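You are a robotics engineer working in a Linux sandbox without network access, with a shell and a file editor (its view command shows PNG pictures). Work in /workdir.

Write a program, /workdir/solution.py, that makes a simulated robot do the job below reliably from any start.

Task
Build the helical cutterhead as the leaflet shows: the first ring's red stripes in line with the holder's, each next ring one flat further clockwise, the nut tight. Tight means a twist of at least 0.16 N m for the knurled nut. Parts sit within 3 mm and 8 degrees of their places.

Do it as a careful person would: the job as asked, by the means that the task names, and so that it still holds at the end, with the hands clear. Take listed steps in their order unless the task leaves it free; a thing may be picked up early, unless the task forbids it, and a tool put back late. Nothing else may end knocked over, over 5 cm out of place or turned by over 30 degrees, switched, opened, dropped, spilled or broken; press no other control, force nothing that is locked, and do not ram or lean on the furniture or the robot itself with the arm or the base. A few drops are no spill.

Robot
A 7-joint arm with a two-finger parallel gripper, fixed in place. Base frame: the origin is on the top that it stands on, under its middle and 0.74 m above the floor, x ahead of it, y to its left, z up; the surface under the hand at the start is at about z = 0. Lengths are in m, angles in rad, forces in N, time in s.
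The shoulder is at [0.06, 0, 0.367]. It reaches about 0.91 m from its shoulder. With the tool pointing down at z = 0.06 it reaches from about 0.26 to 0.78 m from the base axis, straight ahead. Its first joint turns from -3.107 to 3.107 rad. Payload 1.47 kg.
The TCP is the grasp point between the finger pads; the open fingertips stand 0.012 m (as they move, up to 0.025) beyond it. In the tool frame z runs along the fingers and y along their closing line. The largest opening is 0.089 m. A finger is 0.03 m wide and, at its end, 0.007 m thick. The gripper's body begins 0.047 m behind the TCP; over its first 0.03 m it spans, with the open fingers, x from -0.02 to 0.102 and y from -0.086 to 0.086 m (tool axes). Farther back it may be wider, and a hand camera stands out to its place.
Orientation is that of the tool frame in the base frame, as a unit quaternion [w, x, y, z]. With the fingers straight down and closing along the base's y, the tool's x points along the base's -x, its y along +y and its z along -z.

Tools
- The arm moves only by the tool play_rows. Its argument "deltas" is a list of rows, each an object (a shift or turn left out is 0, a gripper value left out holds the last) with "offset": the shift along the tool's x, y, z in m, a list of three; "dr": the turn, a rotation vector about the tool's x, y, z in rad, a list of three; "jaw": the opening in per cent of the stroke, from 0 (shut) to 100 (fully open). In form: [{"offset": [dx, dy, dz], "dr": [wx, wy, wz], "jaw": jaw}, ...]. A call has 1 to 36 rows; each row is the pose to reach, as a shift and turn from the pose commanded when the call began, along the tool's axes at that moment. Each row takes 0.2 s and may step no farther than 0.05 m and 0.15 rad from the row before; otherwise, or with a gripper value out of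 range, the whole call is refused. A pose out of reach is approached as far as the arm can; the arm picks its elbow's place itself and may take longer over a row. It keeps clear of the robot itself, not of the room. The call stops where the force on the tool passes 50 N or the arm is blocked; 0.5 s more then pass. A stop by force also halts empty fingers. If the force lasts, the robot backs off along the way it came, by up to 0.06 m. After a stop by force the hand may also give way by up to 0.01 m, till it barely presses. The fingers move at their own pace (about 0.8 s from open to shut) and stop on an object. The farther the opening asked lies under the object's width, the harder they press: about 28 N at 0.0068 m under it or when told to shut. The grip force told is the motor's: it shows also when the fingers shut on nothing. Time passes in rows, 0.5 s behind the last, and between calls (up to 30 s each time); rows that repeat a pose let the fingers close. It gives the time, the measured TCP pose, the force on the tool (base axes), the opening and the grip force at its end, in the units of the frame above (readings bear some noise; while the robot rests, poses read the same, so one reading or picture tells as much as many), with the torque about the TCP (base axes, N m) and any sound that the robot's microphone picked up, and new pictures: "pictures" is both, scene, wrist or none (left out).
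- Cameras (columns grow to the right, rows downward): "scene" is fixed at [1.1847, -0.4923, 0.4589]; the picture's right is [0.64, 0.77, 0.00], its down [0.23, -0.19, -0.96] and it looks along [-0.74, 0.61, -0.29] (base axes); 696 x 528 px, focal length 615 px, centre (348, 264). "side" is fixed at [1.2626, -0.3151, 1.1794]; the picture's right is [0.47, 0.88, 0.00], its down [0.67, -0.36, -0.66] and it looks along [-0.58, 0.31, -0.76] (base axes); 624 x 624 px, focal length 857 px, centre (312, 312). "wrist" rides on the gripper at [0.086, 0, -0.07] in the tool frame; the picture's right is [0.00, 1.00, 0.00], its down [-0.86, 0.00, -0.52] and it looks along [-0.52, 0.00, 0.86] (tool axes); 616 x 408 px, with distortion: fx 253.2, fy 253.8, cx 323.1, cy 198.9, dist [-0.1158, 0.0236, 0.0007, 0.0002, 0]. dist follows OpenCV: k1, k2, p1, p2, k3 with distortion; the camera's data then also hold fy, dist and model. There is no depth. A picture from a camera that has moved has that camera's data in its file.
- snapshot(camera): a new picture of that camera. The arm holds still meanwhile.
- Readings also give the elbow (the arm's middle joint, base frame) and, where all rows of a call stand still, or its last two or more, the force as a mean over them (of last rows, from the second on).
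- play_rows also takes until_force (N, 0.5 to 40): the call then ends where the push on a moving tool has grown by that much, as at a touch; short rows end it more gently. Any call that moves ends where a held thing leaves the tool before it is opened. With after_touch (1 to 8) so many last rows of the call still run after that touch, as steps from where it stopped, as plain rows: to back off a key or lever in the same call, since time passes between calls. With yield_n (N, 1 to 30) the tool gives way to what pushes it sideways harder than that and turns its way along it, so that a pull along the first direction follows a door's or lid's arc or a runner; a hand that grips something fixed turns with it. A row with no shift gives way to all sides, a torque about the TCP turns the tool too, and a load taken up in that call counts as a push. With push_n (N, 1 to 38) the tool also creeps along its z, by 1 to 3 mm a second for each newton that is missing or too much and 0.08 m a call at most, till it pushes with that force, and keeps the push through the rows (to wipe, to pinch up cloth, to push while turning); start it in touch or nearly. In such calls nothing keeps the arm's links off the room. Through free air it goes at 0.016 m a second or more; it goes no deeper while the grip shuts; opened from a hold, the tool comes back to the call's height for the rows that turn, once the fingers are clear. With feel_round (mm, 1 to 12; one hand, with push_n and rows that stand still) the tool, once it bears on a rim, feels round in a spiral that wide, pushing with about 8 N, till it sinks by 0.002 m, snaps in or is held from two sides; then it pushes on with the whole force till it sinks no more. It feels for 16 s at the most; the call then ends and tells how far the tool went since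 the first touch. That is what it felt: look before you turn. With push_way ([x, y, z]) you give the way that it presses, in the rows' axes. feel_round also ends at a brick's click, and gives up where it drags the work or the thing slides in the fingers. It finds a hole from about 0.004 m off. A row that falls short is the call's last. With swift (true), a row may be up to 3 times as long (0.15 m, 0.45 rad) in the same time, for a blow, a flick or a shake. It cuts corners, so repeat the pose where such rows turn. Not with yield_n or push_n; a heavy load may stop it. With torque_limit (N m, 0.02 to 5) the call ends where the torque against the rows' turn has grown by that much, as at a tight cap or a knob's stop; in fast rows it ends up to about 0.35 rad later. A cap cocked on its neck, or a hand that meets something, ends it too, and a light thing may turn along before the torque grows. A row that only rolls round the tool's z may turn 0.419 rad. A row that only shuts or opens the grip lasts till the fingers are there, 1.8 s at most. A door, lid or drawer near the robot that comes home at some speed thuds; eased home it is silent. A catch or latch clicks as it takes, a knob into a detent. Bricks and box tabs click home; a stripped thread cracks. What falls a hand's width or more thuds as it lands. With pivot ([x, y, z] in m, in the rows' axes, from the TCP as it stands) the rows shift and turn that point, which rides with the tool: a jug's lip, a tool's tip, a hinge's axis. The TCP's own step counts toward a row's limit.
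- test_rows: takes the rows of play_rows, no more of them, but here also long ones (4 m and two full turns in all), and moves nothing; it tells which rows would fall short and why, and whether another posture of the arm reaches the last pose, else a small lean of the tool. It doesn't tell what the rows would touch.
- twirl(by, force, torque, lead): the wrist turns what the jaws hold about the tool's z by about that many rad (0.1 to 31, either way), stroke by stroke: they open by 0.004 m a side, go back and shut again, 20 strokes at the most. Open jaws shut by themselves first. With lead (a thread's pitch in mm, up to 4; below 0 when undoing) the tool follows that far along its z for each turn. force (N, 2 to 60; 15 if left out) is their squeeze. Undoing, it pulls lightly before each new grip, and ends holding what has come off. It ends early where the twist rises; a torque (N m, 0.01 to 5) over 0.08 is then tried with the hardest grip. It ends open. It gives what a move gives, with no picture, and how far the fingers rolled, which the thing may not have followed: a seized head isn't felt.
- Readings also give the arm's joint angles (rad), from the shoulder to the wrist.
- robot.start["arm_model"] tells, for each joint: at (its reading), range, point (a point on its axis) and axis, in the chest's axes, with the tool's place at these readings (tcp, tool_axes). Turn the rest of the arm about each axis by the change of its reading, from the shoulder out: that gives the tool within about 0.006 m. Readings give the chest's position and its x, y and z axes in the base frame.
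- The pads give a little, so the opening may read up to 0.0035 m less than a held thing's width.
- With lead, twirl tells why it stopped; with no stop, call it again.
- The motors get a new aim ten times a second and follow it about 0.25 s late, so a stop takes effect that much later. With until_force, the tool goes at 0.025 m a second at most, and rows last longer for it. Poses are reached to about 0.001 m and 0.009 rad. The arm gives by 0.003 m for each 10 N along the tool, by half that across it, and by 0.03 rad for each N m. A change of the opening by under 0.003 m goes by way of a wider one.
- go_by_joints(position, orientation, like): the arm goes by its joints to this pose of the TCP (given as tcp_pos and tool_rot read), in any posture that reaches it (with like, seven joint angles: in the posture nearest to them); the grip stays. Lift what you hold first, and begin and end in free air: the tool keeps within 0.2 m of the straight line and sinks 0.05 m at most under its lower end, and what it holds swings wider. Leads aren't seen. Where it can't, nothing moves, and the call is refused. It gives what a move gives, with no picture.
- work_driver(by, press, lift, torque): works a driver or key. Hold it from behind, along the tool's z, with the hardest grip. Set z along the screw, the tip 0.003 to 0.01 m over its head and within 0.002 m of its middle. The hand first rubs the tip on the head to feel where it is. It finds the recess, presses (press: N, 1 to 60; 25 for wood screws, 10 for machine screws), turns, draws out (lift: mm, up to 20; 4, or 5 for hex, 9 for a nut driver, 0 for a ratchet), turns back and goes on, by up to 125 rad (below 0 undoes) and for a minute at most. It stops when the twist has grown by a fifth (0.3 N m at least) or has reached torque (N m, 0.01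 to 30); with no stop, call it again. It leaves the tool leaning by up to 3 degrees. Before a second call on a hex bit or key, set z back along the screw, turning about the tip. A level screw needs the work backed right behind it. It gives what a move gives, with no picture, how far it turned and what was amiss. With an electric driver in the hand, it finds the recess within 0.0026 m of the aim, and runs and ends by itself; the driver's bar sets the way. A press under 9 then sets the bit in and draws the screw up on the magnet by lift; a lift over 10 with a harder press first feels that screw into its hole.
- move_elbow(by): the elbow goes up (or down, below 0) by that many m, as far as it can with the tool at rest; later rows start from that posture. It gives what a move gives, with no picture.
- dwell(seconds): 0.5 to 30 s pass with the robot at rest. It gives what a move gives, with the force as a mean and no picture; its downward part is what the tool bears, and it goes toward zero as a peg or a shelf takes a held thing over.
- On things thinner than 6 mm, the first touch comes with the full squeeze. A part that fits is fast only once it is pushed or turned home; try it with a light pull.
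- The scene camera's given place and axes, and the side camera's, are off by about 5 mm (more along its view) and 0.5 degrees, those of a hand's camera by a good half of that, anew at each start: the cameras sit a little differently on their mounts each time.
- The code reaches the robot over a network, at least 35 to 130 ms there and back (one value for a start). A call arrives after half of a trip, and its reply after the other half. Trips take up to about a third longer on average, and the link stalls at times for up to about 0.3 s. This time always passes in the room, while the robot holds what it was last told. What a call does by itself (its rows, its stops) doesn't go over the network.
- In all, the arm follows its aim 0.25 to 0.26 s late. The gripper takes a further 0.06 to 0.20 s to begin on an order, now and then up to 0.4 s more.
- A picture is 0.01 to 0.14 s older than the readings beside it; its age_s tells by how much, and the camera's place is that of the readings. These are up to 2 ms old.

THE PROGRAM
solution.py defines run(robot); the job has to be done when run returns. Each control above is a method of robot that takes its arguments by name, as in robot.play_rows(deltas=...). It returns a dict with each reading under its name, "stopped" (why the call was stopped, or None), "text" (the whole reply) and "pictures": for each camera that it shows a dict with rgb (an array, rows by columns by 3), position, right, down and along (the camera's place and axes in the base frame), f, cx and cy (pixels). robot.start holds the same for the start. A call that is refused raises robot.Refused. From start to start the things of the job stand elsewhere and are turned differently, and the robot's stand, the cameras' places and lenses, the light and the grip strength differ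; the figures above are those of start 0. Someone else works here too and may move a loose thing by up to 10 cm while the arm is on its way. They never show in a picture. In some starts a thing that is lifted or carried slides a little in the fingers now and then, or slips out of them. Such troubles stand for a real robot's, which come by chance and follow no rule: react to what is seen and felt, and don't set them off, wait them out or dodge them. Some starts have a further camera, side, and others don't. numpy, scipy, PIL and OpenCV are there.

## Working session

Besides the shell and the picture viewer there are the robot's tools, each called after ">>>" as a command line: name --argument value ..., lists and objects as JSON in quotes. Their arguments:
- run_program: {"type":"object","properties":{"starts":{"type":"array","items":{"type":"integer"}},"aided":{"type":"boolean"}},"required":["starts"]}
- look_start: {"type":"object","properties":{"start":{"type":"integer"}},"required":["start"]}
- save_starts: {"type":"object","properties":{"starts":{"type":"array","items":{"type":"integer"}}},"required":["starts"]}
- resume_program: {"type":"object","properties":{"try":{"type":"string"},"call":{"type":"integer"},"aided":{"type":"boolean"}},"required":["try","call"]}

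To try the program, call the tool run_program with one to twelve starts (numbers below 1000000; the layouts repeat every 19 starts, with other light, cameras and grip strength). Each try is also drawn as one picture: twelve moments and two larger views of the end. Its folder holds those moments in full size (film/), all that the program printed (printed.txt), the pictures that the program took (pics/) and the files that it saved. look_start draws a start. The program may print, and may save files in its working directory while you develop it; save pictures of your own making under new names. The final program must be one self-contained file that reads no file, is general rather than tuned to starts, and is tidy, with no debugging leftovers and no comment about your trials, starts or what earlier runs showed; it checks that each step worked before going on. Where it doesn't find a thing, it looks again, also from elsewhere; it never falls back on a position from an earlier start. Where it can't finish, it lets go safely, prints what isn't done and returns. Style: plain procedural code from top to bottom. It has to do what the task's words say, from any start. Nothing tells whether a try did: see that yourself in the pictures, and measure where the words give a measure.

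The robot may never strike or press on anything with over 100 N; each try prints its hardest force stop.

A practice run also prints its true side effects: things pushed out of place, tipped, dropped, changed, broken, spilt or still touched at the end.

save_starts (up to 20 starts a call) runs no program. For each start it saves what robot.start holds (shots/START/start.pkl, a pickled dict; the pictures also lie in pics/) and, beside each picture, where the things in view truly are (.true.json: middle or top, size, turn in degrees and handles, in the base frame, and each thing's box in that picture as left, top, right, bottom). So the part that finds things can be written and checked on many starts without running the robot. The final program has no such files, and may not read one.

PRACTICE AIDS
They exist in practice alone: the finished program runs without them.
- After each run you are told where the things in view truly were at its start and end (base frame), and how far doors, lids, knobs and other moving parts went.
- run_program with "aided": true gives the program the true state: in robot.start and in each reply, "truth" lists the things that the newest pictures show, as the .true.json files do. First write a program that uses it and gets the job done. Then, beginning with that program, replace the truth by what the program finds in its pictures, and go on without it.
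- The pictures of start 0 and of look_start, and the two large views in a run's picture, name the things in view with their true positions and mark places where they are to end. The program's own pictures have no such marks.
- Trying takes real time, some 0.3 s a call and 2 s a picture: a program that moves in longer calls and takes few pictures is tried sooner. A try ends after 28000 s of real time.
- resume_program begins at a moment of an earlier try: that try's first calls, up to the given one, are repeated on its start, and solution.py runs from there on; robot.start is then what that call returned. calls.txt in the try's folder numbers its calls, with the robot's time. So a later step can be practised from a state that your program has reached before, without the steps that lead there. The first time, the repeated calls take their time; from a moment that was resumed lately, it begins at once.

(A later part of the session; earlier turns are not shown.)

>>> run_program --starts '[76,77,79,80,81,82,83,84,85,86,87,88]' --aided false

```text
start 76: the program ran to its end; ended at 775 s after 386 calls; force stops 0; side effects: none; picture: runs/034_start76/film.png
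truly, at the start (base frame, m): cutter ring middle [0.38, 0.081, 0.008], turned -29.0 degrees; cutter ring middle [0.332, 0.167, 0.008], turned -96.0 degrees; cutter ring middle [0.229, 0.101, 0.008], turned 144.0 degrees; cutter ring middle [0.52, 0.292, 0.008], turned -138.0 degrees; cutter ring middle [0.253, 0.191, 0.008], turned 3.0 degrees; cutter ring middle [0.205, 0.288, 0.008], turned 5.0 degrees; cutter ring middle [0.298, 0.272, 0.008], turned 162.0 degrees; end collar middle [0.376, 0.282, 0.005], turned -32.0 degrees; ball bearing middle [0.602, 0.108, 0.005], turned 82.0 degrees; bearing housing middle [0.468, 0.05, 0.007], turned -29.0 degrees; drive pulley middle [0.796, 0.052, 0.012], turned -35.0 degrees; knurled nut middle [0.707, 0.16, 0.007], turned 96.0 degrees; leaflet middle [0.481, 0.452, 0.133], turned 2.0 degrees
truly, at the end (base frame, m): cutter ring middle [0.48, 0.19, 0.083], turned 0.0 degrees; cutter ring middle [0.48, 0.19, 0.053], turned -60.0 degrees; cutter ring middle [0.48, 0.19, 0.128], turned 180.0 degrees; cutter ring middle [0.48, 0.19, 0.038], turned 0.0 degrees; cutter ring middle [0.48, 0.19, 0.098], turned -60.0 degrees; cutter ring middle [0.48, 0.19, 0.113], turned -120.0 degrees; cutter ring middle [0.48, 0.19, 0.068], turned -120.0 degrees; end collar middle [0.48, 0.19, 0.14], turned -46.0 degrees; ball bearing middle [0.48, 0.19, 0.15], turned 96.0 degrees; bearing housing middle [0.48, 0.191, 0.152], turned 0.0 degrees; drive pulley middle [0.48, 0.19, 0.167], turned 0.0 degrees; knurled nut middle [0.48, 0.19, 0.186], turned 112.0 degrees; leaflet middle [0.481, 0.452, 0.133], turned 2.0 degrees
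Setback: the cutter ring isn't where it was seen.
Setback: stopped in row 12: the held thing left the tool; the commanded pose is now the measured one.
The cutterhead is built.

start 77: the program ran to its end; ended at 864 s after 461 calls; force stops 0; side effects: none; picture: runs/034_start77/film.png
truly, at the start (base frame, m): cutter ring middle [0.36, 0.257, 0.008], turned 65.0 degrees; cutter ring middle [0.336, 0.172, 0.008], turned 72.0 degrees; cutter ring middle [0.172, 0.235, 0.008], turned 165.0 degrees; cutter ring middle [0.332, 0.348, 0.008], turned 109.0 degrees; cutter ring middle [0.24, 0.341, 0.008], turned 11.0 degrees; cutter ring middle [0.173, 0.454, 0.008], turned -46.0 degrees; cutter ring middle [0.308, 0.436, 0.008], turned -179.0 degrees; end collar middle [0.673, 0.355, 0.005], turned 172.0 degrees; ball bearing middle [0.76, 0.257, 0.005], turned -4.0 degrees; bearing housing middle [0.489, 0.226, 0.007], turned -48.0 degrees; drive pulley middle [0.655, 0.442, 0.012], turned 152.0 degrees; knurled nut middle [0.771, 0.377, 0.007], turned 107.0 degrees
truly, at the end (base frame, m): cutter ring middle [0.48, 0.34, 0.038], turned 0.0 degrees; cutter ring middle [0.48, 0.34, 0.083], turned 0.0 degrees; cutter ring middle [0.48, 0.34, 0.128], turned -180.0 degrees; cutter ring middle [0.48, 0.34, 0.053], turned 120.0 degrees; cutter ring middle [0.48, 0.34, 0.098], turned 120.0 degrees; cutter ring middle [0.48, 0.34, 0.113], turned -120.0 degrees; cutter ring middle [0.48, 0.34, 0.068], turned -120.0 degrees; end collar middle [0.48, 0.34, 0.14], turned 160.0 degrees; ball bearing middle [0.48, 0.34, 0.15], turned 13.0 degrees; bearing housing middle [0.48, 0.34, 0.152], turned -60.0 degrees; drive pulley middle [0.48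, 0.34, 0.167], turned 0.0 degrees; knurled nut middle [0.48, 0.34, 0.186], turned 121.0 degrees; leaflet middle [0.504, 0.599, 0.133], turned -1.0 degrees
Setback: stopped in row 8: the held thing left the tool; the commanded pose is now the measured one.
Setback: the cutter ring isn't where it was seen.
Setback: stopped in row 3: the held thing left the tool; the commanded pose is now the measured one.
Setback: stopped in row 11: the held thing left the tool; the commanded pose is now the measured one.
The cutterhead is built.

start 79: the program ran to its end; ended at 866 s after 480 calls; force stops 0; side effects: none; picture: runs/034_start79/film.png
truly, at the start (base frame, m): cutter ring middle [0.084, -0.351, 0.008], turned 2.0 degrees; cutter ring middle [0.103, -0.171, 0.008], turned 1.0 degrees; cutter ring middle [0.189, -0.003, 0.008], turned 28.0 degrees; cutter ring middle [0.192, -0.193, 0.008], turned -169.0 degrees; cutter ring middle [0.169, -0.093, 0.008], turned -63.0 degrees; cutter ring middle [0.376, -0.041, 0.008], turned 103.0 degrees; cutter ring middle [0.315, -0.209, 0.008], turned 142.0 degrees; end collar middle [0.239, -0.601, 0.005], turned 78.0 degrees; ball bearing middle [0.106, -0.485, 0.005], turned -1.0 degrees; bearing housing middle [0.32, -0.475, 0.007], turned 30.0 degrees; drive pulley middle [0.162, -0.311, 0.012], turned -24.0 degrees; knurled nut middle [0.196, -0.701, 0.007], turned 146.0 degrees; leaflet middle [0.508, -0.353, 0.133], turned -92.0 degrees
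truly, at the end (base frame, m): cutter ring middle [0.24, -0.33, 0.068], turned -29.0 degrees; cutter ring middle [0.24, -0.33, 0.098], turned 31.0 degrees; cutter ring middle [0.24, -0.33, 0.128], turned -90.0 degrees; cutter ring middle [0.24, -0.33, 0.053], turned -150.0 degrees; cutter ring middle [0.24, -0.33, 0.113], turned 150.0 degrees; cutter ring middle [0.24, -0.33, 0.083], turned 90.0 degrees; cutter ring middle [0.24, -0.33, 0.038], turned 90.0 degrees; end collar middle [0.24, -0.33, 0.14], turned 87.0 degrees; ball bearing middle [0.24, -0.33, 0.15], turned 17.0 degrees; bearing housing middle [0.241, -0.33, 0.152], turned 30.0 degrees; drive pulley middle [0.24, -0.33, 0.167], turned -89.0 degrees; knurled nut middle [0.24, -0.33, 0.186], turned 164.0 degrees; leaflet middle [0.508, -0.353, 0.133], turned -92.0 degrees
Setback: the cutter ring isn't seen on its seat.
Setback: stopped in row 7: the held thing left the tool; the commanded pose is now the measured one.
Setback: stopped in row 2: the held thing left the tool; the commanded pose is now the measured one.
Setback: stopped in row 3: the held thing left the tool; the commanded pose is now the measured one.
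Setback: stopped in row 19: the held thing left the tool; the commanded pose is now the measured one.
The cutterhead is built.

start 80: the program ran to its end; ended at 737 s after 375 calls; force stops 0; side effects: none; picture: runs/034_start80/film.png
truly, at the start (base frame, m): cutter ring middle [0.403, -0.016, 0.008], turned -25.0 degrees; cutter ring middle [0.315, 0.02, 0.008], turned 75.0 degrees; cutter ring middle [0.195, 0.097, 0.008], turned 157.0 degrees; cutter ring middle [0.727, 0.155, 0.008], turned -147.0 degrees; cutter ring middle [0.353, 0.101, 0.008], turned 5.0 degrees; cutter ring middle [0.266, 0.19, 0.008], turned 154.0 degrees; cutter ring middle [0.411, 0.261, 0.008], turned 143.0 degrees; end collar middle [0.822, 0.256, 0.005], turned -90.0 degrees; ball bearing middle [0.687, 0.08, 0.005], turned -61.0 degrees; bearing housing middle [0.616, 0.234, 0.007], turned 44.0 degrees; drive pulley middle [0.611, 0.003, 0.012], turned 119.0 degrees; knurled nut middle [0.75, 0.05, 0.007], turned -129.0 degrees
truly, at the end (base frame, m): cutter ring middle [0.53, 0.14, 0.083], turned 0.0 degrees; cutter ring middle [0.53, 0.14, 0.098], turned 120.0 degrees; cutter ring middle [0.53, 0.14, 0.128], turned 179.0 degrees; cutter ring middle [0.53, 0.14, 0.068], turned -120.0 degrees; cutter ring middle [0.53, 0.14, 0.053], turned -60.0 degrees; cutter ring middle [0.53, 0.14, 0.113], turned 59.0 degrees; cutter ring middle [0.53, 0.14, 0.038], turned -180.0 degrees; end collar middle [0.53, 0.14, 0.14], turned -80.0 degrees; ball bearing middle [0.53, 0.14, 0.15], turned -54.0 degrees; bearing housing middle [0.53, 0.14, 0.152], turned 60.0 degrees; drive pulley middle [0.53, 0.14, 0.167], turned 0.0 degrees; knurled nut middle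 [0.53, 0.14, 0.186], turned -113.0 degrees; leaflet middle [0.53, 0.419, 0.133], turned 0.0 degrees
The cutterhead is built.

start 81: the program ran to its end; ended at 810 s after 402 calls; force stops 0; side effects: none; picture: runs/034_start81/film.png
truly, at the start (base frame, m): cutter ring middle [0.432, 0.054, 0.008], turned -83.0 degrees; cutter ring middle [0.289, 0.139, 0.008], turned 37.0 degrees; cutter ring middle [0.168, 0.158, 0.008], turned 146.0 degrees; cutter ring middle [0.387, 0.338, 0.008], turned -86.0 degrees; cutter ring middle [0.357, 0.246, 0.008], turned 21.0 degrees; cutter ring middle [0.052, 0.305, 0.008], turned -29.0 degrees; cutter ring middle [0.282, 0.338, 0.008], turned 144.0 degrees; end collar middle [0.707, 0.126, 0.005], turned 163.0 degrees; ball bearing middle [0.386, 0.149, 0.005], turned -85.0 degrees; bearing housing middle [0.679, 0.219, 0.007], turned -132.0 degrees; drive pulley middle [0.742, 0.395, 0.012], turned 126.0 degrees; knurled nut middle [0.808, 0.147, 0.007], turned 172.0 degrees; leaflet middle [0.476, 0.501, 0.133], turned -2.0 degrees
truly, at the end (base frame, m): cutter ring middle [0.48, 0.24, 0.068], turned -120.0 degrees; cutter ring middle [0.48, 0.24, 0.083], turned 0.0 degrees; cutter ring middle [0.48, 0.24, 0.113], turned -119.0 degrees; cutter ring middle [0.48, 0.24, 0.053], turned -60.0 degrees; cutter ring middle [0.48, 0.24, 0.038], turned 0.0 degrees; cutter ring middle [0.48, 0.24, 0.128], turned 0.0 degrees; cutter ring middle [0.48, 0.24, 0.098], turned 120.0 degrees; end collar middle [0.48, 0.24, 0.14], turned -176.0 degrees; ball bearing middle [0.48, 0.24, 0.15], turned -66.0 degrees; bearing housing middle [0.48, 0.24, 0.152], turned -120.0 degrees; drive pulley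 middle [0.48, 0.24, 0.167], turned 0.0 degrees; knurled nut middle [0.48, 0.24, 0.186], turned 133.0 degrees; leaflet middle [0.476, 0.501, 0.133], turned -2.0 degrees
The cutterhead is built.

start 82: the program ran to its end; ended at 747 s after 397 calls; force stops 0; side effects: none; picture: runs/034_start82/film.png
truly, at the start (base frame, m): cutter ring middle [0.397, 0.039, 0.008], turned 153.0 degrees; cutter ring middle [0.274, 0.095, 0.008], turned 99.0 degrees; cutter ring middle [0.223, 0.011, 0.008], turned 146.0 degrees; cutter ring middle [0.382, 0.138, 0.008], turned -75.0 degrees; cutter ring middle [0.281, 0.189, 0.008], turned 32.0 degrees; cutter ring middle [0.179, 0.205, 0.008], turned -172.0 degrees; cutter ring middle [0.273, 0.288, 0.008], turned 154.0 degrees; end collar middle [0.688, 0.071, 0.005], turned -88.0 degrees; ball bearing middle [0.371, 0.265, 0.005], turned 90.0 degrees; bearing housing middle [0.605, 0.119, 0.007], turned -8.0 degrees; drive pulley middle [0.732, 0.328, 0.012], turned 105.0 degrees; knurled nut middle [0.602, 0.227, 0.007], turned 28.0 degrees; leaflet middle [0.441, 0.452, 0.133], turned -4.0 degrees
truly, at the end (base frame, m): cutter ring middle [0.48, 0.19, 0.038], turned -180.0 degrees; cutter ring middle [0.48, 0.19, 0.068], turned 60.0 degrees; cutter ring middle [0.48, 0.19, 0.128], turned -180.0 degrees; cutter ring middle [0.48, 0.19, 0.098], turned -60.0 degrees; cutter ring middle [0.48, 0.19, 0.053], turned -60.0 degrees; cutter ring middle [0.48, 0.19, 0.113], turned -120.0 degrees; cutter ring middle [0.48, 0.19, 0.083], turned 180.0 degrees; end collar middle [0.48, 0.19, 0.14], turned -73.0 degrees; ball bearing middle [0.48, 0.19, 0.15], turned 65.0 degrees; bearing housing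 middle [0.48, 0.19, 0.152], turned 0.0 degrees; drive pulley middle [0.48, 0.19, 0.167], turned 0.0 degrees; knurled nut middle [0.48, 0.19, 0.186], turned 32.0 degrees; leaflet middle [0.441, 0.452, 0.133], turned -4.0 degrees
The cutterhead is built.

start 83: the program ran to its end; ended at 725 s after 361 calls; force stops 0; side effects: none; picture: runs/034_start83/film.png
truly, at the start (base frame, m): cutter ring middle [0.589, 0.165, 0.008], turned 73.0 degrees; cutter ring middle [0.369, 0.06, 0.008], turned 63.0 degrees; cutter ring middle [0.166, 0.199, 0.008], turned 123.0 degrees; cutter ring middle [0.344, 0.236, 0.008], turned -95.0 degrees; cutter ring middle [0.284, 0.122, 0.008], turned -12.0 degrees; cutter ring middle [0.144, 0.329, 0.008], turned -93.0 degrees; cutter ring middle [0.244, 0.284, 0.008], turned 179.0 degrees; end collar middle [0.713, 0.125, 0.005], turned -36.0 degrees; ball bearing middle [0.455, 0.067, 0.005], turned 105.0 degrees; bearing housing middle [0.653, 0.333, 0.007], turned -45.0 degrees; drive pulley middle [0.764, 0.331, 0.012], turned -163.0 degrees; knurled nut middle [0.54, 0.359, 0.007], turned 29.0 degrees; leaflet middle [0.493, 0.511, 0.133], turned 2.0 degrees
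truly, at the end (base frame, m): cutter ring middle [0.48, 0.24, 0.038], turned -180.0 degrees; cutter ring middle [0.48, 0.24, 0.068], turned 60.0 degrees; cutter ring middle [0.48, 0.24, 0.128], turned -180.0 degrees; cutter ring middle [0.48, 0.24, 0.053], turned 120.0 degrees; cutter ring middle [0.48, 0.24, 0.083], turned 0.0 degrees; cutter ring middle [0.48, 0.24, 0.113], turned -120.0 degrees; cutter ring middle [0.48, 0.24, 0.098], turned 120.0 degrees; end collar middle [0.48, 0.24, 0.14], turned -16.0 degrees; ball bearing middle [0.48, 0.24, 0.15], turned 125.0 degrees; bearing housing middle [0.481, 0.24, 0.152], turned -61.0 degrees; drive pulley middle [0.48, 0.24, 0.167], turned -1.0 degrees; knurled nut middle [0.48, 0.24, 0.186], turned 23.0 degrees; leaflet middle [0.493, 0.511, 0.133], turned 2.0 degrees
The cutterhead is built.

start 84: the program ran to its end; ended at 755 s after 397 calls; force stops 0; side effects: none; picture: runs/034_start84/film.png
truly, at the start (base frame, m): cutter ring middle [0.261, 0.352, 0.008], turned -77.0 degrees; cutter ring middle [0.163, 0.421, 0.008], turned 72.0 degrees; cutter ring middle [0.252, 0.484, 0.008], turned 38.0 degrees; cutter ring middle [0.361, 0.265, 0.008], turned 67.0 degrees; cutter ring middle [0.37, 0.432, 0.008], turned -72.0 degrees; cutter ring middle [0.48, 0.541, 0.008], turned -13.0 degrees; cutter ring middle [0.45, 0.36, 0.008], turned 83.0 degrees; end collar middle [0.19, 0.184, 0.005], turned -155.0 degrees; ball bearing middle [0.459, 0.282, 0.005], turned 167.0 degrees; bearing housing middle [0.447, 0.027, 0.007], turned 47.0 degrees; drive pulley middle [0.42, -0.149, 0.012], turned -129.0 degrees; knurled nut middle [0.275, 0.034, 0.007], turned -91.0 degrees
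truly, at the end (base frame, m): cutter ring middle [0.34, 0.17, 0.053], turned -150.0 degrees; cutter ring middle [0.34, 0.17, 0.098], turned 30.0 degrees; cutter ring middle [0.34, 0.17, 0.113], turned -30.0 degrees; cutter ring middle [0.34, 0.17, 0.038], turned 90.0 degrees; cutter ring middle [0.34, 0.17, 0.083], turned -90.0 degrees; cutter ring middle [0.34, 0.17, 0.128], turned -90.0 degrees; cutter ring middle [0.34, 0.17, 0.068], turned -30.0 degrees; end collar middle [0.34, 0.17, 0.14], turned -147.0 degrees; ball bearing middle [0.34, 0.17, 0.15], turned 49.0 degrees; bearing housing middle [0.34, 0.17, 0.152], turned 92.0 degrees; drive pulley middle [0.34, 0.17, 0.167], turned -90.0 degrees; knurled nut middle [0.34, 0.17, 0.186], turned -71.0 degrees; leaflet middle [0.607, 0.254, 0.133], turned -90.0 degrees
The cutterhead is built.

start 85: the program ran to its end; ended at 888 s after 504 calls; force stops 0; side effects: none; picture: runs/034_start85/film.png
truly, at the start (base frame, m): cutter ring middle [0.462, 0.079, 0.008], turned -111.0 degrees; cutter ring middle [0.29, 0.002, 0.008], turned -11.0 degrees; cutter ring middle [0.166, 0.082, 0.008], turned 105.0 degrees; cutter ring middle [0.32, 0.286, 0.008], turned -48.0 degrees; cutter ring middle [0.176, 0.218, 0.008], turned 137.0 degrees; cutter ring middle [0.149, 0.431, 0.008], turned 93.0 degrees; cutter ring middle [0.282, 0.373, 0.008], turned -87.0 degrees; end collar middle [0.61, 0.262, 0.005], turned -69.0 degrees; ball bearing middle [0.714, 0.251, 0.005], turned 62.0 degrees; bearing housing middle [0.496, 0.36, 0.007], turned -162.0 degrees; drive pulley middle [0.612, 0.126, 0.012], turned 149.0 degrees; knurled nut middle [0.702, 0.328, 0.007], turned -78.0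 degrees; leaflet middle [0.464, 0.521, 0.133], turned 0.0 degrees
truly, at the end (base frame, m): cutter ring middle [0.48, 0.24, 0.038], turned 0.0 degrees; cutter ring middle [0.48, 0.24, 0.098], turned -59.0 degrees; cutter ring middle [0.48, 0.24, 0.128], turned 180.0 degrees; cutter ring middle [0.48, 0.24, 0.053], turned -60.0 degrees; cutter ring middle [0.48, 0.24, 0.113], turned -121.0 degrees; cutter ring middle [0.48, 0.24, 0.083], turned 0.0 degrees; cutter ring middle [0.48, 0.24, 0.068], turned 60.0 degrees; end collar middle [0.48, 0.24, 0.14], turned -66.0 degrees; ball bearing middle [0.48, 0.24, 0.15], turned 71.0 degrees; bearing housing middle [0.48, 0.24, 0.152], turned -177.0 degrees; drive pulley middle [0.48, 0.24, 0.167], turned 0.0 degrees; knurled nut middle [0.48, 0.24, 0.186], turned -121.0 degrees; leaflet middle [0.464, 0.521, 0.133], turned 0.0 degrees
Setback: stopped in row 14: the held thing left the tool; the commanded pose is now the measured one.
Setback: stopped in row 7: the held thing left the tool; the commanded pose is now the measured one.
Setback: stopped in row 9: the held thing left the tool; the commanded pose is now the measured one.
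Setback: stopped in row 8: the held thing left the tool; the commanded pose is now the measured one.
Setback: stopped in row 12: the held thing left the tool; the commanded pose is now the measured one.
Setback: stopped in row 2: the held thing left the tool; the commanded pose is now the measured one.
The cutterhead is built.

start 86: the program ran to its end; ended at 722 s after 351 calls; force stops 0; side effects: none; picture: runs/034_start86/film.png
truly, at the start (base frame, m): cutter ring middle [0.351, 0.202, 0.008], turned 63.0 degrees; cutter ring middle [0.261, 0.262, 0.008], turned 79.0 degrees; cutter ring middle [0.164, 0.223, 0.008], turned 117.0 degrees; cutter ring middle [0.365, 0.344, 0.008], turned 4.0 degrees; cutter ring middle [0.288, 0.35, 0.008], turned -18.0 degrees; cutter ring middle [0.118, 0.347, 0.008], turned 20.0 degrees; cutter ring middle [0.354, 0.445, 0.008], turned 90.0 degrees; end collar middle [0.643, 0.371, 0.005], turned 117.0 degrees; ball bearing middle [0.7, 0.259, 0.005], turned -28.0 degrees; bearing housing middle [0.665, 0.112, 0.007], turned 107.0 degrees; drive pulley middle [0.57, 0.188, 0.012], turned -91.0 degrees; knurled nut middle [0.497, 0.224, 0.007], turned -121.0 degrees
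truly, at the end (base frame, m): cutter ring middle [0.48, 0.34, 0.068], turned 60.0 degrees; cutter ring middle [0.48, 0.34, 0.098], turned 120.0 degrees; cutter ring middle [0.48, 0.34, 0.128], turned 180.0 degrees; cutter ring middle [0.48, 0.34, 0.038], turned 180.0 degrees; cutter ring middle [0.48, 0.34, 0.083], turned 0.0 degrees; cutter ring middle [0.48, 0.34, 0.113], turned -120.0 degrees; cutter ring middle [0.48, 0.34, 0.053], turned -60.0 degrees; end collar middle [0.48, 0.34, 0.14], turned 127.0 degrees; ball bearing middle [0.48, 0.34, 0.15], turned -9.0 degrees; bearing housing middle [0.48, 0.34, 0.152], turned 124.0 degrees; drive pulley middle [0.48, 0.34, 0.167], turned 0.0 degrees; knurled nut middle [0.48, 0.34, 0.186], turned -113.0 degrees; leaflet middle [0.355, 0.602, 0.133], turned 5.0 degrees
The cutterhead is built.

start 87: the program ran to its end; ended at 697 s after 356 calls; force stops 0; side effects: none; picture: runs/034_start87/film.png
truly, at the start (base frame, m): cutter ring middle [0.407, 0.113, 0.008], turned 177.0 degrees; cutter ring middle [0.396, -0.045, 0.008], turned 1.0 degrees; cutter ring middle [0.223, 0.083, 0.008], turned 137.0 degrees; cutter ring middle [0.581, 0.271, 0.008], turned 22.0 degrees; cutter ring middle [0.321, 0.06, 0.008], turned -19.0 degrees; cutter ring middle [0.244, 0.219, 0.008], turned -134.0 degrees; cutter ring middle [0.35, 0.213, 0.008], turned -64.0 degrees; end collar middle [0.706, 0.009, 0.005], turned -20.0 degrees; ball bearing middle [0.729, 0.173, 0.005], turned -105.0 degrees; bearing housing middle [0.576, 0.043, 0.007], turned 166.0 degrees; drive pulley middle [0.779, -0.099, 0.012], turned 19.0 degrees; knurled nut middle [0.684, 0.09, 0.007], turned 5.0 degrees
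truly, at the end (base frame, m): cutter ring middle [0.53, 0.14, 0.038], turned -180.0 degrees; cutter ring middle [0.53, 0.14, 0.098], turned -60.0 degrees; cutter ring middle [0.53, 0.14, 0.128], turned 180.0 degrees; cutter ring middle [0.53, 0.14, 0.053], turned 120.0 degrees; cutter ring middle [0.53, 0.14, 0.083], turned 0.0 degrees; cutter ring middle [0.53, 0.14, 0.113], turned -120.0 degrees; cutter ring middle [0.53, 0.14, 0.068], turned -120.0 degrees; end collar middle [0.53, 0.14, 0.14], turned -4.0 degrees; ball bearing middle [0.53, 0.14, 0.15], turned -98.0 degrees; bearing housing middle [0.531, 0.14, 0.152], turned 119.0 degrees; drive pulley middle [0.53, 0.14, 0.167], turned 0.0 degrees; knurled nut middle [0.53, 0.14, 0.186], turned 12.0 degrees; leaflet middle [0.514, 0.421, 0.133], turned 1.0 degrees
The cutterhead is built.

start 88: the program ran to its end; ended at 780 s after 382 calls; force stops 0; side effects: none; picture: runs/034_start88/film.png
truly, at the start (base frame, m): cutter ring middle [0.271, 0.285, 0.008], turned -155.0 degrees; cutter ring middle [0.172, 0.147, 0.008], turned 50.0 degrees; cutter ring middle [0.165, 0.244, 0.008], turned 98.0 degrees; cutter ring middle [0.383, 0.47, 0.008], turned 129.0 degrees; cutter ring middle [0.141, 0.39, 0.008], turned -26.0 degrees; cutter ring middle [0.045, 0.367, 0.008], turned 0.0 degrees; cutter ring middle [0.231, 0.386, 0.008], turned 102.0 degrees; end collar middle [0.342, 0.183, 0.005], turned 50.0 degrees; ball bearing middle [0.665, 0.168, 0.005], turned 82.0 degrees; bearing housing middle [0.54, 0.399, 0.007], turned -48.0 degrees; drive pulley middle [0.492, 0.245, 0.012], turned 65.0 degrees; knurled nut middle [0.634, 0.374, 0.007], turned -50.0 degrees
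truly, at the end (base frame, m): cutter ring middle [0.38, 0.34, 0.038], turned 0.0 degrees; cutter ring middle [0.38, 0.34, 0.128], turned -180.0 degrees; cutter ring middle [0.38, 0.34, 0.113], turned 60.0 degrees; cutter ring middle [0.38, 0.34, 0.053], turned -60.0 degrees; cutter ring middle [0.38, 0.34, 0.083], turned 0.0 degrees; cutter ring middle [0.38, 0.34, 0.098], turned -60.0 degrees; cutter ring middle [0.38, 0.34, 0.068], turned 60.0 degrees; end collar middle [0.38, 0.34, 0.14], turned 67.0 degrees; ball bearing middle [0.38, 0.34, 0.15], turned 108.0 degrees; bearing housing middle [0.381, 0.34, 0.152], turned -60.0 degrees; drive pulley middle [0.38, 0.34, 0.167], turned 0.0 degrees; knurled nut middle [0.38, 0.34, 0.186], turned -75.0 degrees; leaflet middle [0.355, 0.622, 0.133], turned 1.0 degrees
The cutterhead is built.
```

View /workdir/runs/034_start85/film.png

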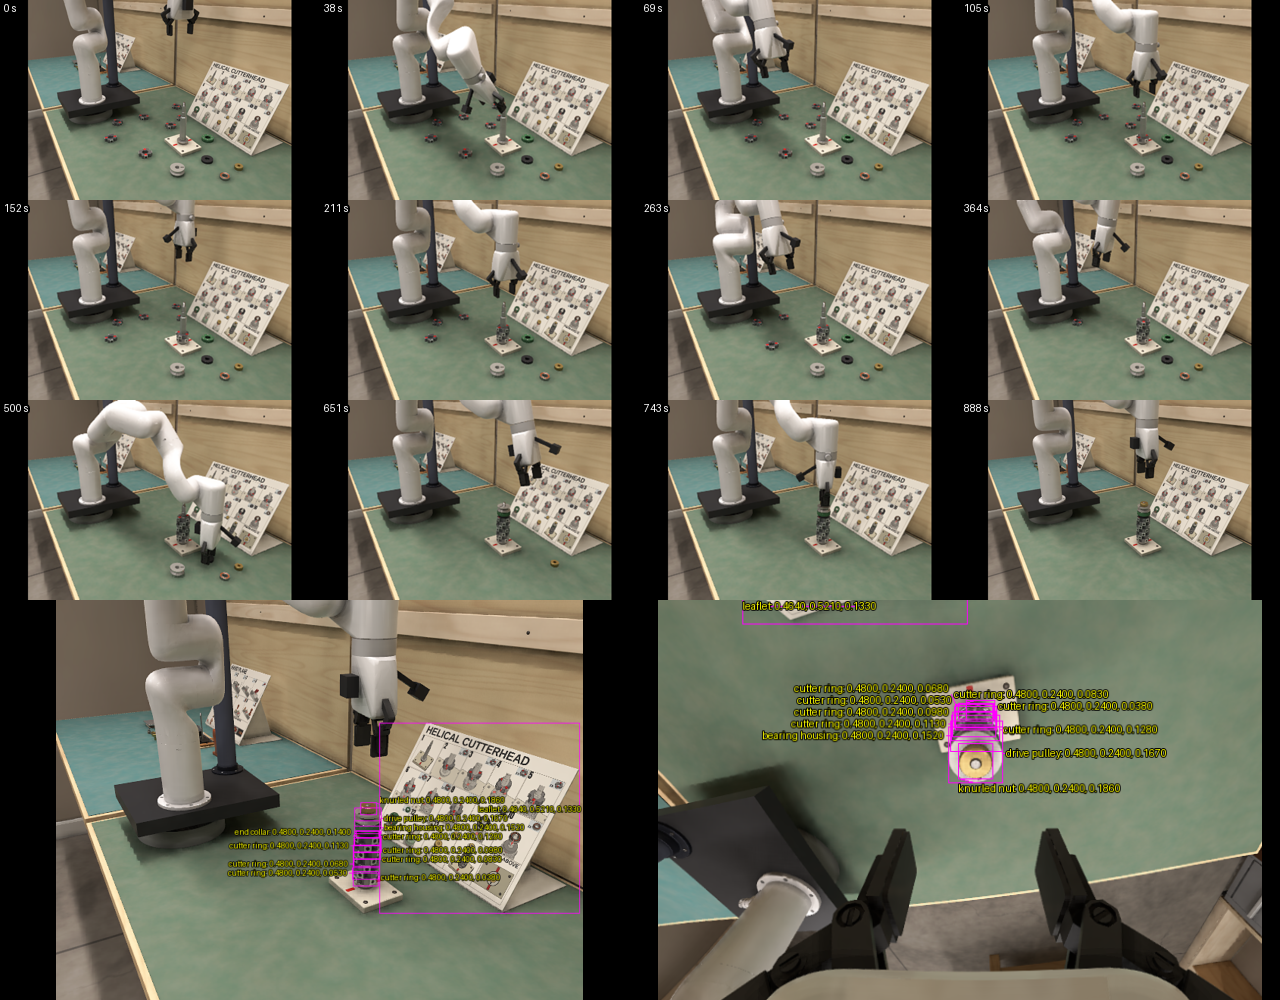

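```bash
cd /workdir && for d in runs/034_*; do echo "$d: $(grep -i twirl $d/calls.txt | wc -l) twirls; last: $(grep -i twirl $d/calls.txt | tail -1 | cut -c1-200)"; done; cmp solution.py dev/clean_v4.py && echo same; sed -n 1,420p solution.py
```

```text
runs/034_start76: 5 twirls; last: 379 768.4 s twirl
runs/034_start77: 5 twirls; last: 454 856.7 s twirl
runs/034_start79: 5 twirls; last: 469 859.5 s twirl
runs/034_start80: 5 twirls; last: 368 730.0 s twirl
runs/034_start81: 5 twirls; last: 395 802.8 s twirl
runs/034_start82: 5 twirls; last: 390 740.3 s twirl
runs/034_start83: 5 twirls; last: 354 718.5 s twirl
runs/034_start84: 5 twirls; last: 390 748.5 s twirl
runs/034_start85: 5 twirls; last: 497 881.8 s twirl
runs/034_start86: 5 twirls; last: 344 715.3 s twirl
runs/034_start87: 5 twirls; last: 349 690.4 s twirl
runs/034_start88: 5 twirls; last: 375 773.1 s twirl
same
"""Builds the helical cutterhead: seven rings, collar, bearing, housing, pulley, nut.

Everything is found with the hand camera. A pose of the hand is the array
(x, y, z, heading, lean): the TCP, the direction in which the camera stands out,
and the swing of the fingers towards that side, about their closing line.
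A thing's place is the middle of its foot.
"""
import itertools
import math
from collections import namedtuple
from types import SimpleNamespace

import cv2
import numpy as np
from scipy import ndimage
from scipy.optimize import least_squares
from scipy.spatial.transform import Rotation

# The robot.
SHOULDER = np.array([0.06, 0.0, 0.367])
UPPER_ARM, FOREARM = 0.298, 0.351
ELBOW_ROOM = 0.19               # between the elbow and the wall
ARM_REACH = 0.646               # from the shoulder to the wrist
ARM_FOLD = 0.16                 # any nearer, the elbow is at its stop and swings out sideways
STROKE = 0.0889
EYE = np.array([0.086, 0.0, -0.07])
BODY = [((-0.028, -0.048, -0.075), (0.028, 0.048, -0.047)),     # boxes in the tool frame: the palm,
        ((-0.038, -0.047, -0.290), (0.038, 0.047, -0.075)),     # the body and the wrist,
        ((-0.060, -0.022, -0.135), (-0.038, 0.022, -0.075)),    # the block on the back,
        ((-0.014, -0.060, -0.180), (0.014, -0.047, -0.150)),    # the plug,
        ((0.038, -0.022, -0.135), (0.114, 0.022, -0.059))]      # the camera
TRAVEL = 0.32                   # the TCP's height on its ways, over shaft and leaflet
HOVER = 0.045                   # over a grip, for the last look

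# The parts. A part is gripped with the fingertips this far (lift) over its foot.
RING, COLLAR, BEARING = "cutter ring", "end collar", "ball bearing"
HOUSING, PULLEY, NUT = "bearing housing", "drive pulley", "knurled nut"
PERIODS = {RING: math.pi, HOUSING: math.pi / 3, PULLEY: 2 * math.pi}    # marked parts look alike after this turn
Size = namedtuple("Size", "radius height bore lift")
SIZES = {
    RING: Size(0.0260, 0.0150, 0.0115, 0.002),
    COLLAR: Size(0.0218, 0.0100, 0.0092, 0.001),
    BEARING: Size(0.0173, 0.0100, 0.0088, 0.001),
    HOUSING: Size(0.0260, 0.0125, 0.0120, 0.001),
    PULLEY: Size(0.0250, 0.0240, 0.0083, 0.005),
    NUT: Size(0.0147, 0.0130, 0.0053, 0.001),
}
PULLEY_HUB = 0.006

# The leaflet's steps: the part, the height of its seat, and its turn against the holder.
Step = namedtuple("Step", "kind seat turn")
STEPS = [Step(RING, 0.030 + 0.015 * k, -k * math.pi / 3) for k in range(7)] + [
    Step(COLLAR, 0.135, None), Step(BEARING, 0.145, None), Step(HOUSING, 0.145, 0.0),
    Step(PULLEY, 0.155, 0.0), Step(NUT, 0.179, None)]

# The holder, in its own frame: x along the plate, y along its stripes, towards the leaflet.
PLATE = np.array([0.064, 0.047, 0.016])
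SCREWS = np.array([[x, y, 0.016] for x in (-0.052, 0.052) for y in (-0.035, 0.035)])
STRIPES = np.array([[0.0, y, 0.0167] for y in (-0.036, 0.036)])
THREAD_START, SHAFT_TOP = 0.189, 0.195
PALM_CLEAR, OVERLOOK = 0.150, 0.240     # the TCP's heights on the shaft's axis: the lowest, and for a look
NUT_TWIST = 0.25

# The leaflet, from the middle of its lower edge: half its width, the place of its upper edge, its depth.
LEAFLET_HALF, LEAFLET_TOP, LEAFLET_DEPTH = 0.21, np.array([0.0, 0.145, 0.265]), 0.2

job = SimpleNamespace()         # all that is known and changes during a run


class Setback(Exception):
    """A step didn't go as it should."""


# ---------------------------------------------------------------- geometry

def wrap(angle, period=2 * math.pi):
    return (angle + period / 2) % period - period / 2


def unit(angle):
    return np.array([math.cos(angle), math.sin(angle), 0.0])


def up(height):
    return np.array([0.0, 0.0, height])


def spin(angle):
    c, s = math.cos(angle), math.sin(angle)
    return np.array([[c, -s, 0], [s, c, 0], [0, 0, 1]])


def turned(vector):
    return Rotation.from_rotvec(vector).as_matrix()


def yaw_of(axes):
    return math.atan2(axes[1, 0], axes[0, 0])


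def apart(a, b):
    """Level distance between points."""
    return np.hypot(a[..., 0] - b[..., 0], a[..., 1] - b[..., 1])


def bearing_of(point):
    return math.atan2(point[1] - SHOULDER[1], point[0] - SHOULDER[0])


def corners(low, high):
    return np.array(list(itertools.product(*zip(low, high))))


def cylinder(radius, height):
    return np.array([radius * unit(k * math.pi / 6) + up(z) for k in range(12) for z in (0, height)])


def middle_of(thing):
    return thing.place + thing.axes[:, 2] * SIZES[thing.kind].height / 2


def half_height(kind, tilt):
    """How far a tilted part reaches under and over its middle."""
    return SIZES[kind].radius * np.abs(np.sin(tilt)) + SIZES[kind].height / 2 * np.abs(np.cos(tilt))


def tilt_of(axes):
    return math.acos(np.clip(axes[2, 2], -1, 1))


def hand_axes(pose):
    return spin(pose[3]) @ np.diag([1.0, -1.0, -1.0]) @ turned([0.0, pose[4], 0.0])


def hand_pose(point, heading, lean=0.0):
    """The heading is kept within half a turn of the arm's bearing, as the last joint is."""
    bearing = bearing_of(point)
    return np.array([*point, bearing + wrap(heading - bearing), lean])


def raised(pose, height):
    return pose + [0.0, 0.0, height, 0.0, 0.0]


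def fingertip(opening):
    """How far the fingertips stand beyond the TCP; the fingers swing on links."""
    return math.sqrt(0.055 ** 2 - (opening / 2 - 0.009) ** 2) - 0.030


def finger_boxes(opening):
    """Boxes round the tip, the pad and the links of each finger, in the tool frame."""
    half, tip = opening / 2, fingertip(opening)
    one = [((-0.015, half, tip - 0.012), (0.015, half + 0.008, tip)),
           ((-0.015, half, tip - 0.040), (0.015, half + 0.015, tip - 0.012)),
           ((-0.020, half, -0.077), (0.020, half + 0.042, tip - 0.040))]
    return [np.array(box) * [1, side, 1] for side in (-1, 1) for box in one]


# ---------------------------------------------------------------- pictures

def picture_of(reply):
    """The hand camera's picture in a reply, with the tool's pose and the part that the hand doesn't hide."""
    shot = reply["pictures"]["wrist"]
    picture = SimpleNamespace(image=shot["rgb"].astype(np.float32), lens=shot, tcp=np.array(reply["tcp_pos"]),
                              tool=camera_axes(shot) @ job.drawn_eye_axes.T)
    picture.free = np.ones(picture.image.shape[:2], np.uint8)
    for box in finger_boxes(reply["grip_width"]) + [((-0.04, -0.09, -0.06), (0.026, 0.09, -0.047))]:
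        hide(picture, picture.tcp + corners(*box) @ picture.tool.T)
    picture.free = cv2.erode(picture.free, np.ones((17, 17)), borderValue=0)
    return picture


def hide(picture, body):
    cv2.fillConvexPoly(picture.free, cv2.convexHull(project(picture, body).astype(np.int32)), 0)


def camera_axes(shot):
    return Rotation.from_matrix(np.column_stack([shot["right"], shot["down"], shot["along"]])).as_matrix()


def camera_place(picture):
    return picture.tcp + picture.tool @ job.eye


def project(picture, points):
    """Pixels of points in the base frame; far outside for those that the lens can't see."""
    local = (points - camera_place(picture)) @ (picture.tool @ job.eye_axes)
    depth = np.maximum(local[..., 2], 1e-3)
    x, y = local[..., 0] / depth, local[..., 1] / depth
    lens = picture.lens
    k1, k2, p1, p2, k3 = lens.get("dist", np.zeros(5))
    rr = np.minimum(x * x + y * y, 4.0)
    gain = 1 + rr * (k1 + rr * (k2 + rr * k3))
    u = x * gain + 2 * p1 * x * y + p2 * (rr + 2 * x * x)
    v = y * gain + 2 * p2 * x * y + p1 * (rr + 2 * y * y)
    return np.clip(np.stack([u * lens["f"] + lens["cx"], v * lens.get("fy", lens["f"]) + lens["cy"]], -1), -1e4, 1e4)


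def sample(picture, points):
    """Colours at a 2-D array of points, and which of them are in sight."""
    pixels = project(picture, points).astype(np.float32)
    colours = cv2.remap(picture.image, pixels, None, cv2.INTER_LINEAR, borderMode=cv2.BORDER_REPLICATE)
    return colours, cv2.remap(picture.free, pixels, None, cv2.INTER_NEAREST) > 0


def level_grid(centre, height, half, cell):
    """A level square of points; columns run along x and rows along y."""
    steps = np.arange(-round(half / cell), round(half / cell) + 1) * cell
    x, y = np.meshgrid(centre[0] + steps, centre[1] + steps)
    return np.dstack([x, y, np.full_like(x, height)])


def brightness(colours):
    return np.log(colours.mean(axis=-1) + 8)


def tint(colours):
    """Two colour values that shadows leave alone: towards green, and from blue towards red."""
    red, green, blue = np.moveaxis(np.log(colours + 6), -1, 0)
    return np.stack([green - (red + blue) / 2, (red - blue) / 2], axis=-1)


def shades(colours):
    return np.dstack([brightness(colours), 3 * tint(colours)])


def redness(colours):
    return np.log(colours[..., 0] + 6) - np.log(colours[..., 1] + 6)


# ---------------------------------------------------------------- seeing parts

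def circle(radius, count, start=0.0, end=2 * math.pi):
    """Rows of (x, y, normal x, normal y) along an arc."""
    angles = start + (np.arange(count) + 0.5) / count * (end - start)
    normals = np.column_stack([np.cos(angles), np.sin(angles)])
    return np.hstack([radius * normals, normals])


def segment(a, b, count):
    a, b = np.array(a), np.array(b)
    points = a + (np.arange(count)[:, None] + 0.5) / count * (b - a)
    normal = np.array([b[1] - a[1], a[0] - b[0]]) / np.linalg.norm(b - a)
    return np.hstack([points, np.tile(normal, (count, 1))])


def polygon(points, count):
    return np.vstack([segment(a, b, count) for a, b in zip(points, np.roll(points, -1, axis=0))])


def stripe(half_width, start, end):
    return polygon([(-half_width, start), (half_width, start), (half_width, end), (-half_width, end)], 7)


def outline(kind):
    """The edges on a part's top face: a ring's stripes on y, the pulley's mark on -y, a housing's screw on x."""
    size = SIZES[kind]
    if kind == RING:
        hexagon = [size.bore / math.cos(math.pi / 6) * unit(k * math.pi / 3)[:2] for k in range(6)]
        cutters = [segment((size.radius * unit(a) - 0.006 * unit(a + math.pi / 2))[:2],
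                           (size.radius * unit(a) + 0.006 * unit(a + math.pi / 2))[:2], 5)
                   for a in np.arange(4) * math.pi / 2]
        edges = [polygon(hexagon, 7), stripe(0.0045, 0.0128, 0.0236), stripe(0.0045, -0.0128, -0.0236)] + cutters
    elif kind == PULLEY:
        edges = [circle(size.radius, 60), circle(size.bore, 24, -0.88, math.pi + 0.88),
                 segment((-0.005, -0.0064), (0.005, -0.0064), 8), stripe(0.0019, -0.0103, -0.0228)]
    elif kind == BEARING:
        edges = [circle(size.radius, 45), circle(0.0150, 30), circle(0.0120, 30), circle(size.bore, 45)]
    else:
        edges = [circle(size.radius, 60), circle(size.bore, 48)]
    if kind == HOUSING:
        edges += [circle(0.0018, 5) + [*(0.0207 * unit(k * math.pi / 3)[:2]), 0, 0] for k in range(6)]
    return np.vstack(edges)


def contrast(picture, edges, tops, axes, probe):
    """Change of colour across each edge point, for each of several poses of a top face."""
    both = np.vstack([edges[:, :2] + probe * edges[:, 2:], edges[:, :2] - probe * edges[:, 2:]])
    colours = sample(picture, tops[:, None] + both @ axes[:, :, :2].transpose(0, 2, 1))[0]
    return np.linalg.norm(np.subtract(*np.split(shades(colours), 2, axis=1)), axis=-1)


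def fit(picture, thing, spans, frame=np.eye(3), shown=slice(None)):
    """The thing moved to where its outline lies best on the picture, with a score from 0 to 1.

    The spans tell how far it may shift along, and turn about, the axes of the frame.
    """
    edges, height = outline(thing.kind)[shown], SIZES[thing.kind].height
    top, axes = thing.place + height * thing.axes[:, 2], thing.axes
    pixel = np.linalg.norm(top - camera_place(picture)) / picture.lens["f"]
    spans = np.array(spans, float)
    steps = np.linspace(-1, 1, 7 if np.count_nonzero(spans) <= 3 else 5)
    trials = np.array(list(itertools.product(*[steps * span if span else [0.0] for span in spans])))
    while spans[:3].max() > 0.2 * pixel:
        tops = top + trials[:, :3] @ frame.T
        turns = turned(trials[:, 3:] @ frame.T) @ axes
        probe = max(pixel, spans[:3].max() / 3)
        best = np.sqrt(contrast(picture, edges, tops, turns, probe) + 0.05).mean(axis=1).argmax()
        top, axes = tops[best], turns[best]
        trials, spans = trials / 2, spans / 2
    score = np.tanh(contrast(picture, edges, top[None], axes[None], pixel) / 0.25).mean()
    return SimpleNamespace(kind=thing.kind, place=top - height * axes[:, 2], axes=axes, score=score)


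def foreign(colours):
    """From 0 for the colour of the bench to 1 for any other."""
    return np.clip((np.linalg.norm(tint(colours) - job.bench_tint, axis=-1) - 0.04) / 0.08, 0, 1)


def recognise(picture, centre):
    """The kind and the turn of the part whose top face has its middle here; no kind if its marks are missing."""
    angles = np.arange(72) * math.pi / 36
    rays = np.array([unit(a) for a in angles])
    colours = sample(picture, centre + np.arange(40)[:, None, None] * 0.001 * rays)[0]   # a row for each mm
    green, warm = np.median(tint(colours) - job.bench_tint, axis=1).T
    light = brightness(colours) - np.median(brightness(colours[34:]))
    red = ndimage.uniform_filter1d(redness(colours[14:23]).mean(axis=0), 3, mode="wrap")
    stripes = np.minimum(red[:36], red[36:]) - np.median(red)
    if stripes.max() > 0.3:
        return RING, angles[stripes.argmax()] + math.pi / 2
    if green[14:23].mean() > 0.08:
        screws = (light[19:23] * np.exp(6j * angles)).mean()
        return (HOUSING if abs(screws) > 0.035 else None), np.angle(screws) / 6
    if warm[10:15].max() > 0.1 or np.median(foreign(colours[19:21])) < 0.5:
        wide_bore = np.median(light[10:13]) - np.median(light[6:8]) > 0.3
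        return (BEARING if wide_bore else NUT), 0.0
    if np.median(light[12:20]) < 0.15:
        return COLLAR, 0.0
    mark = ndimage.uniform_filter1d(light[12:21].mean(axis=0), 3, mode="wrap")
    return (PULLEY if np.median(mark) - mark.min() > 0.2 else None), angles[mark.argmin()] + math.pi / 2


def locate(picture, kind, place):
    """The part of this kind that stands near this place, if one does."""
    height, turn = SIZES[kind].height, 0.15 if kind in PERIODS else 0
    for span in (0.007, 0.003):
        thing = SimpleNamespace(kind=kind, place=place, axes=spin(recognise(picture, place + up(height))[1]))
        thing = fit(picture, thing, [span, span, 0, 0, 0, turn])
        place = thing.place
        seen = recognise(picture, place + up(height))[0]
        if seen not in (kind, None):
            return None
    return thing if seen == kind and thing.score > (0.8 if kind == NUT else 0.65) else None


def identify(picture, middle):
    """The part that is seen round this point, taken to stand on the bench; or None."""
    eye, things = camera_place(picture), []
    for kind, size in SIZES.items():
        depth = (eye[2] - job.holder[2] - size.height / 2) / (eye[2] - middle[2])
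        things.append(locate(picture, kind, eye + (middle - eye) * depth - up(size.height / 2)))
    return max(filter(None, things), key=lambda thing: thing.score, default=None)


def band(inner, outer, cell):
    radii = apart(level_grid((0, 0), 0, outer, cell), np.zeros(2))
    inside = ((radii >= inner) & (radii <= outer)).astype(np.float32)
    return inside / inside.sum()


def bench_view(picture, grid):
    """The colours of the bench on a level grid, and where it is seen steeply and not hidden."""
    eye, origin, cell = camera_place(picture), grid[0, 0], grid[0, 1, 0] - grid[0, 0, 0]
    colours, seen = sample(picture, grid)
    seen = (seen & (apart(grid, eye) < 0.85 * eye[2])).astype(np.uint8)
    for body in fixed_bodies():
        shadow = eye + (body - eye) * (eye[2] - origin[2]) / np.maximum(eye[2] - body[:, 2:], 0.02)
        cv2.fillConvexPoly(seen, cv2.convexHull(np.rint((shadow - origin)[:, :2] / cell).astype(np.int32)), 0)
    return colours, seen > 0


def find_parts(picture):
    """The parts that lie on the bench in this picture: round patches with bare bench about them."""
    cell = 0.002
    grid = level_grid(camera_place(picture), 0.012, camera_place(picture)[2], cell)
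    colours, seen = bench_view(picture, grid)
    grey = colours.mean(axis=-1).astype(np.uint8)
    glare = np.clip((np.log((grey + 8.0) / (cv2.medianBlur(grey, 41) + 8.0)) - 0.18) / 0.1, 0, 1)
    other, seen = (np.maximum(foreign(colours), glare) * seen).astype(np.float32), seen.astype(np.float32)
    scores = []
    for radius in (0.0155, 0.019, 0.024):
        face, around = band(0.55 * radius, radius, cell), band(radius + 0.005, radius + 0.011, cell)
        around_seen = np.maximum(cv2.filter2D(seen, -1, around), 0.01)
        score = cv2.filter2D(other, -1, face) - cv2.filter2D(other, -1, around) / around_seen
        scores.append(score * (around_seen > 0.4))
    score = np.max(scores, axis=0)
    whole = cv2.filter2D(seen, -1, band(0, 0.026, cell)) > 0.9
    found = []
    while score.max() > 0.5:
        best = np.unravel_index(score.argmax(), score.shape)
        score[apart(grid, grid[best]) < 0.036] = 0
        if whole[best]:
            found.append(identify(picture, grid[best]))
    return list(filter(None, found))


def survey(picture):
    """Brings the list of loose parts and the map of bare bench up to date."""
    colours, seen = bench_view(picture, job.map)
    job.bare[seen], job.mapped[seen] = foreign(colours[seen]) < 0.5, True
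    found = find_parts(picture)
    covered = job.map[ndimage.binary_erosion(seen, iterations=3)]
    job.things = found + [old for old in job.things
                          if not (apart(covered, old.place) < 0.008).any()
                          and all(apart(old.place, new.place) > 0.025 for new in found)]


# ---------------------------------------------------------------- the holder and the leaflet

def on_holder(points):
    return job.holder + points @ spin(job.holder_yaw).T


def spindle():
    """Points round the stack and round the shaft."""
    return [job.holder + cylinder(0.030, job.stack), job.holder + cylinder(0.013, SHAFT_TOP + 0.004)]


def fixed_bodies():
    """Corner points of the convex bodies that can hide the bench."""
```

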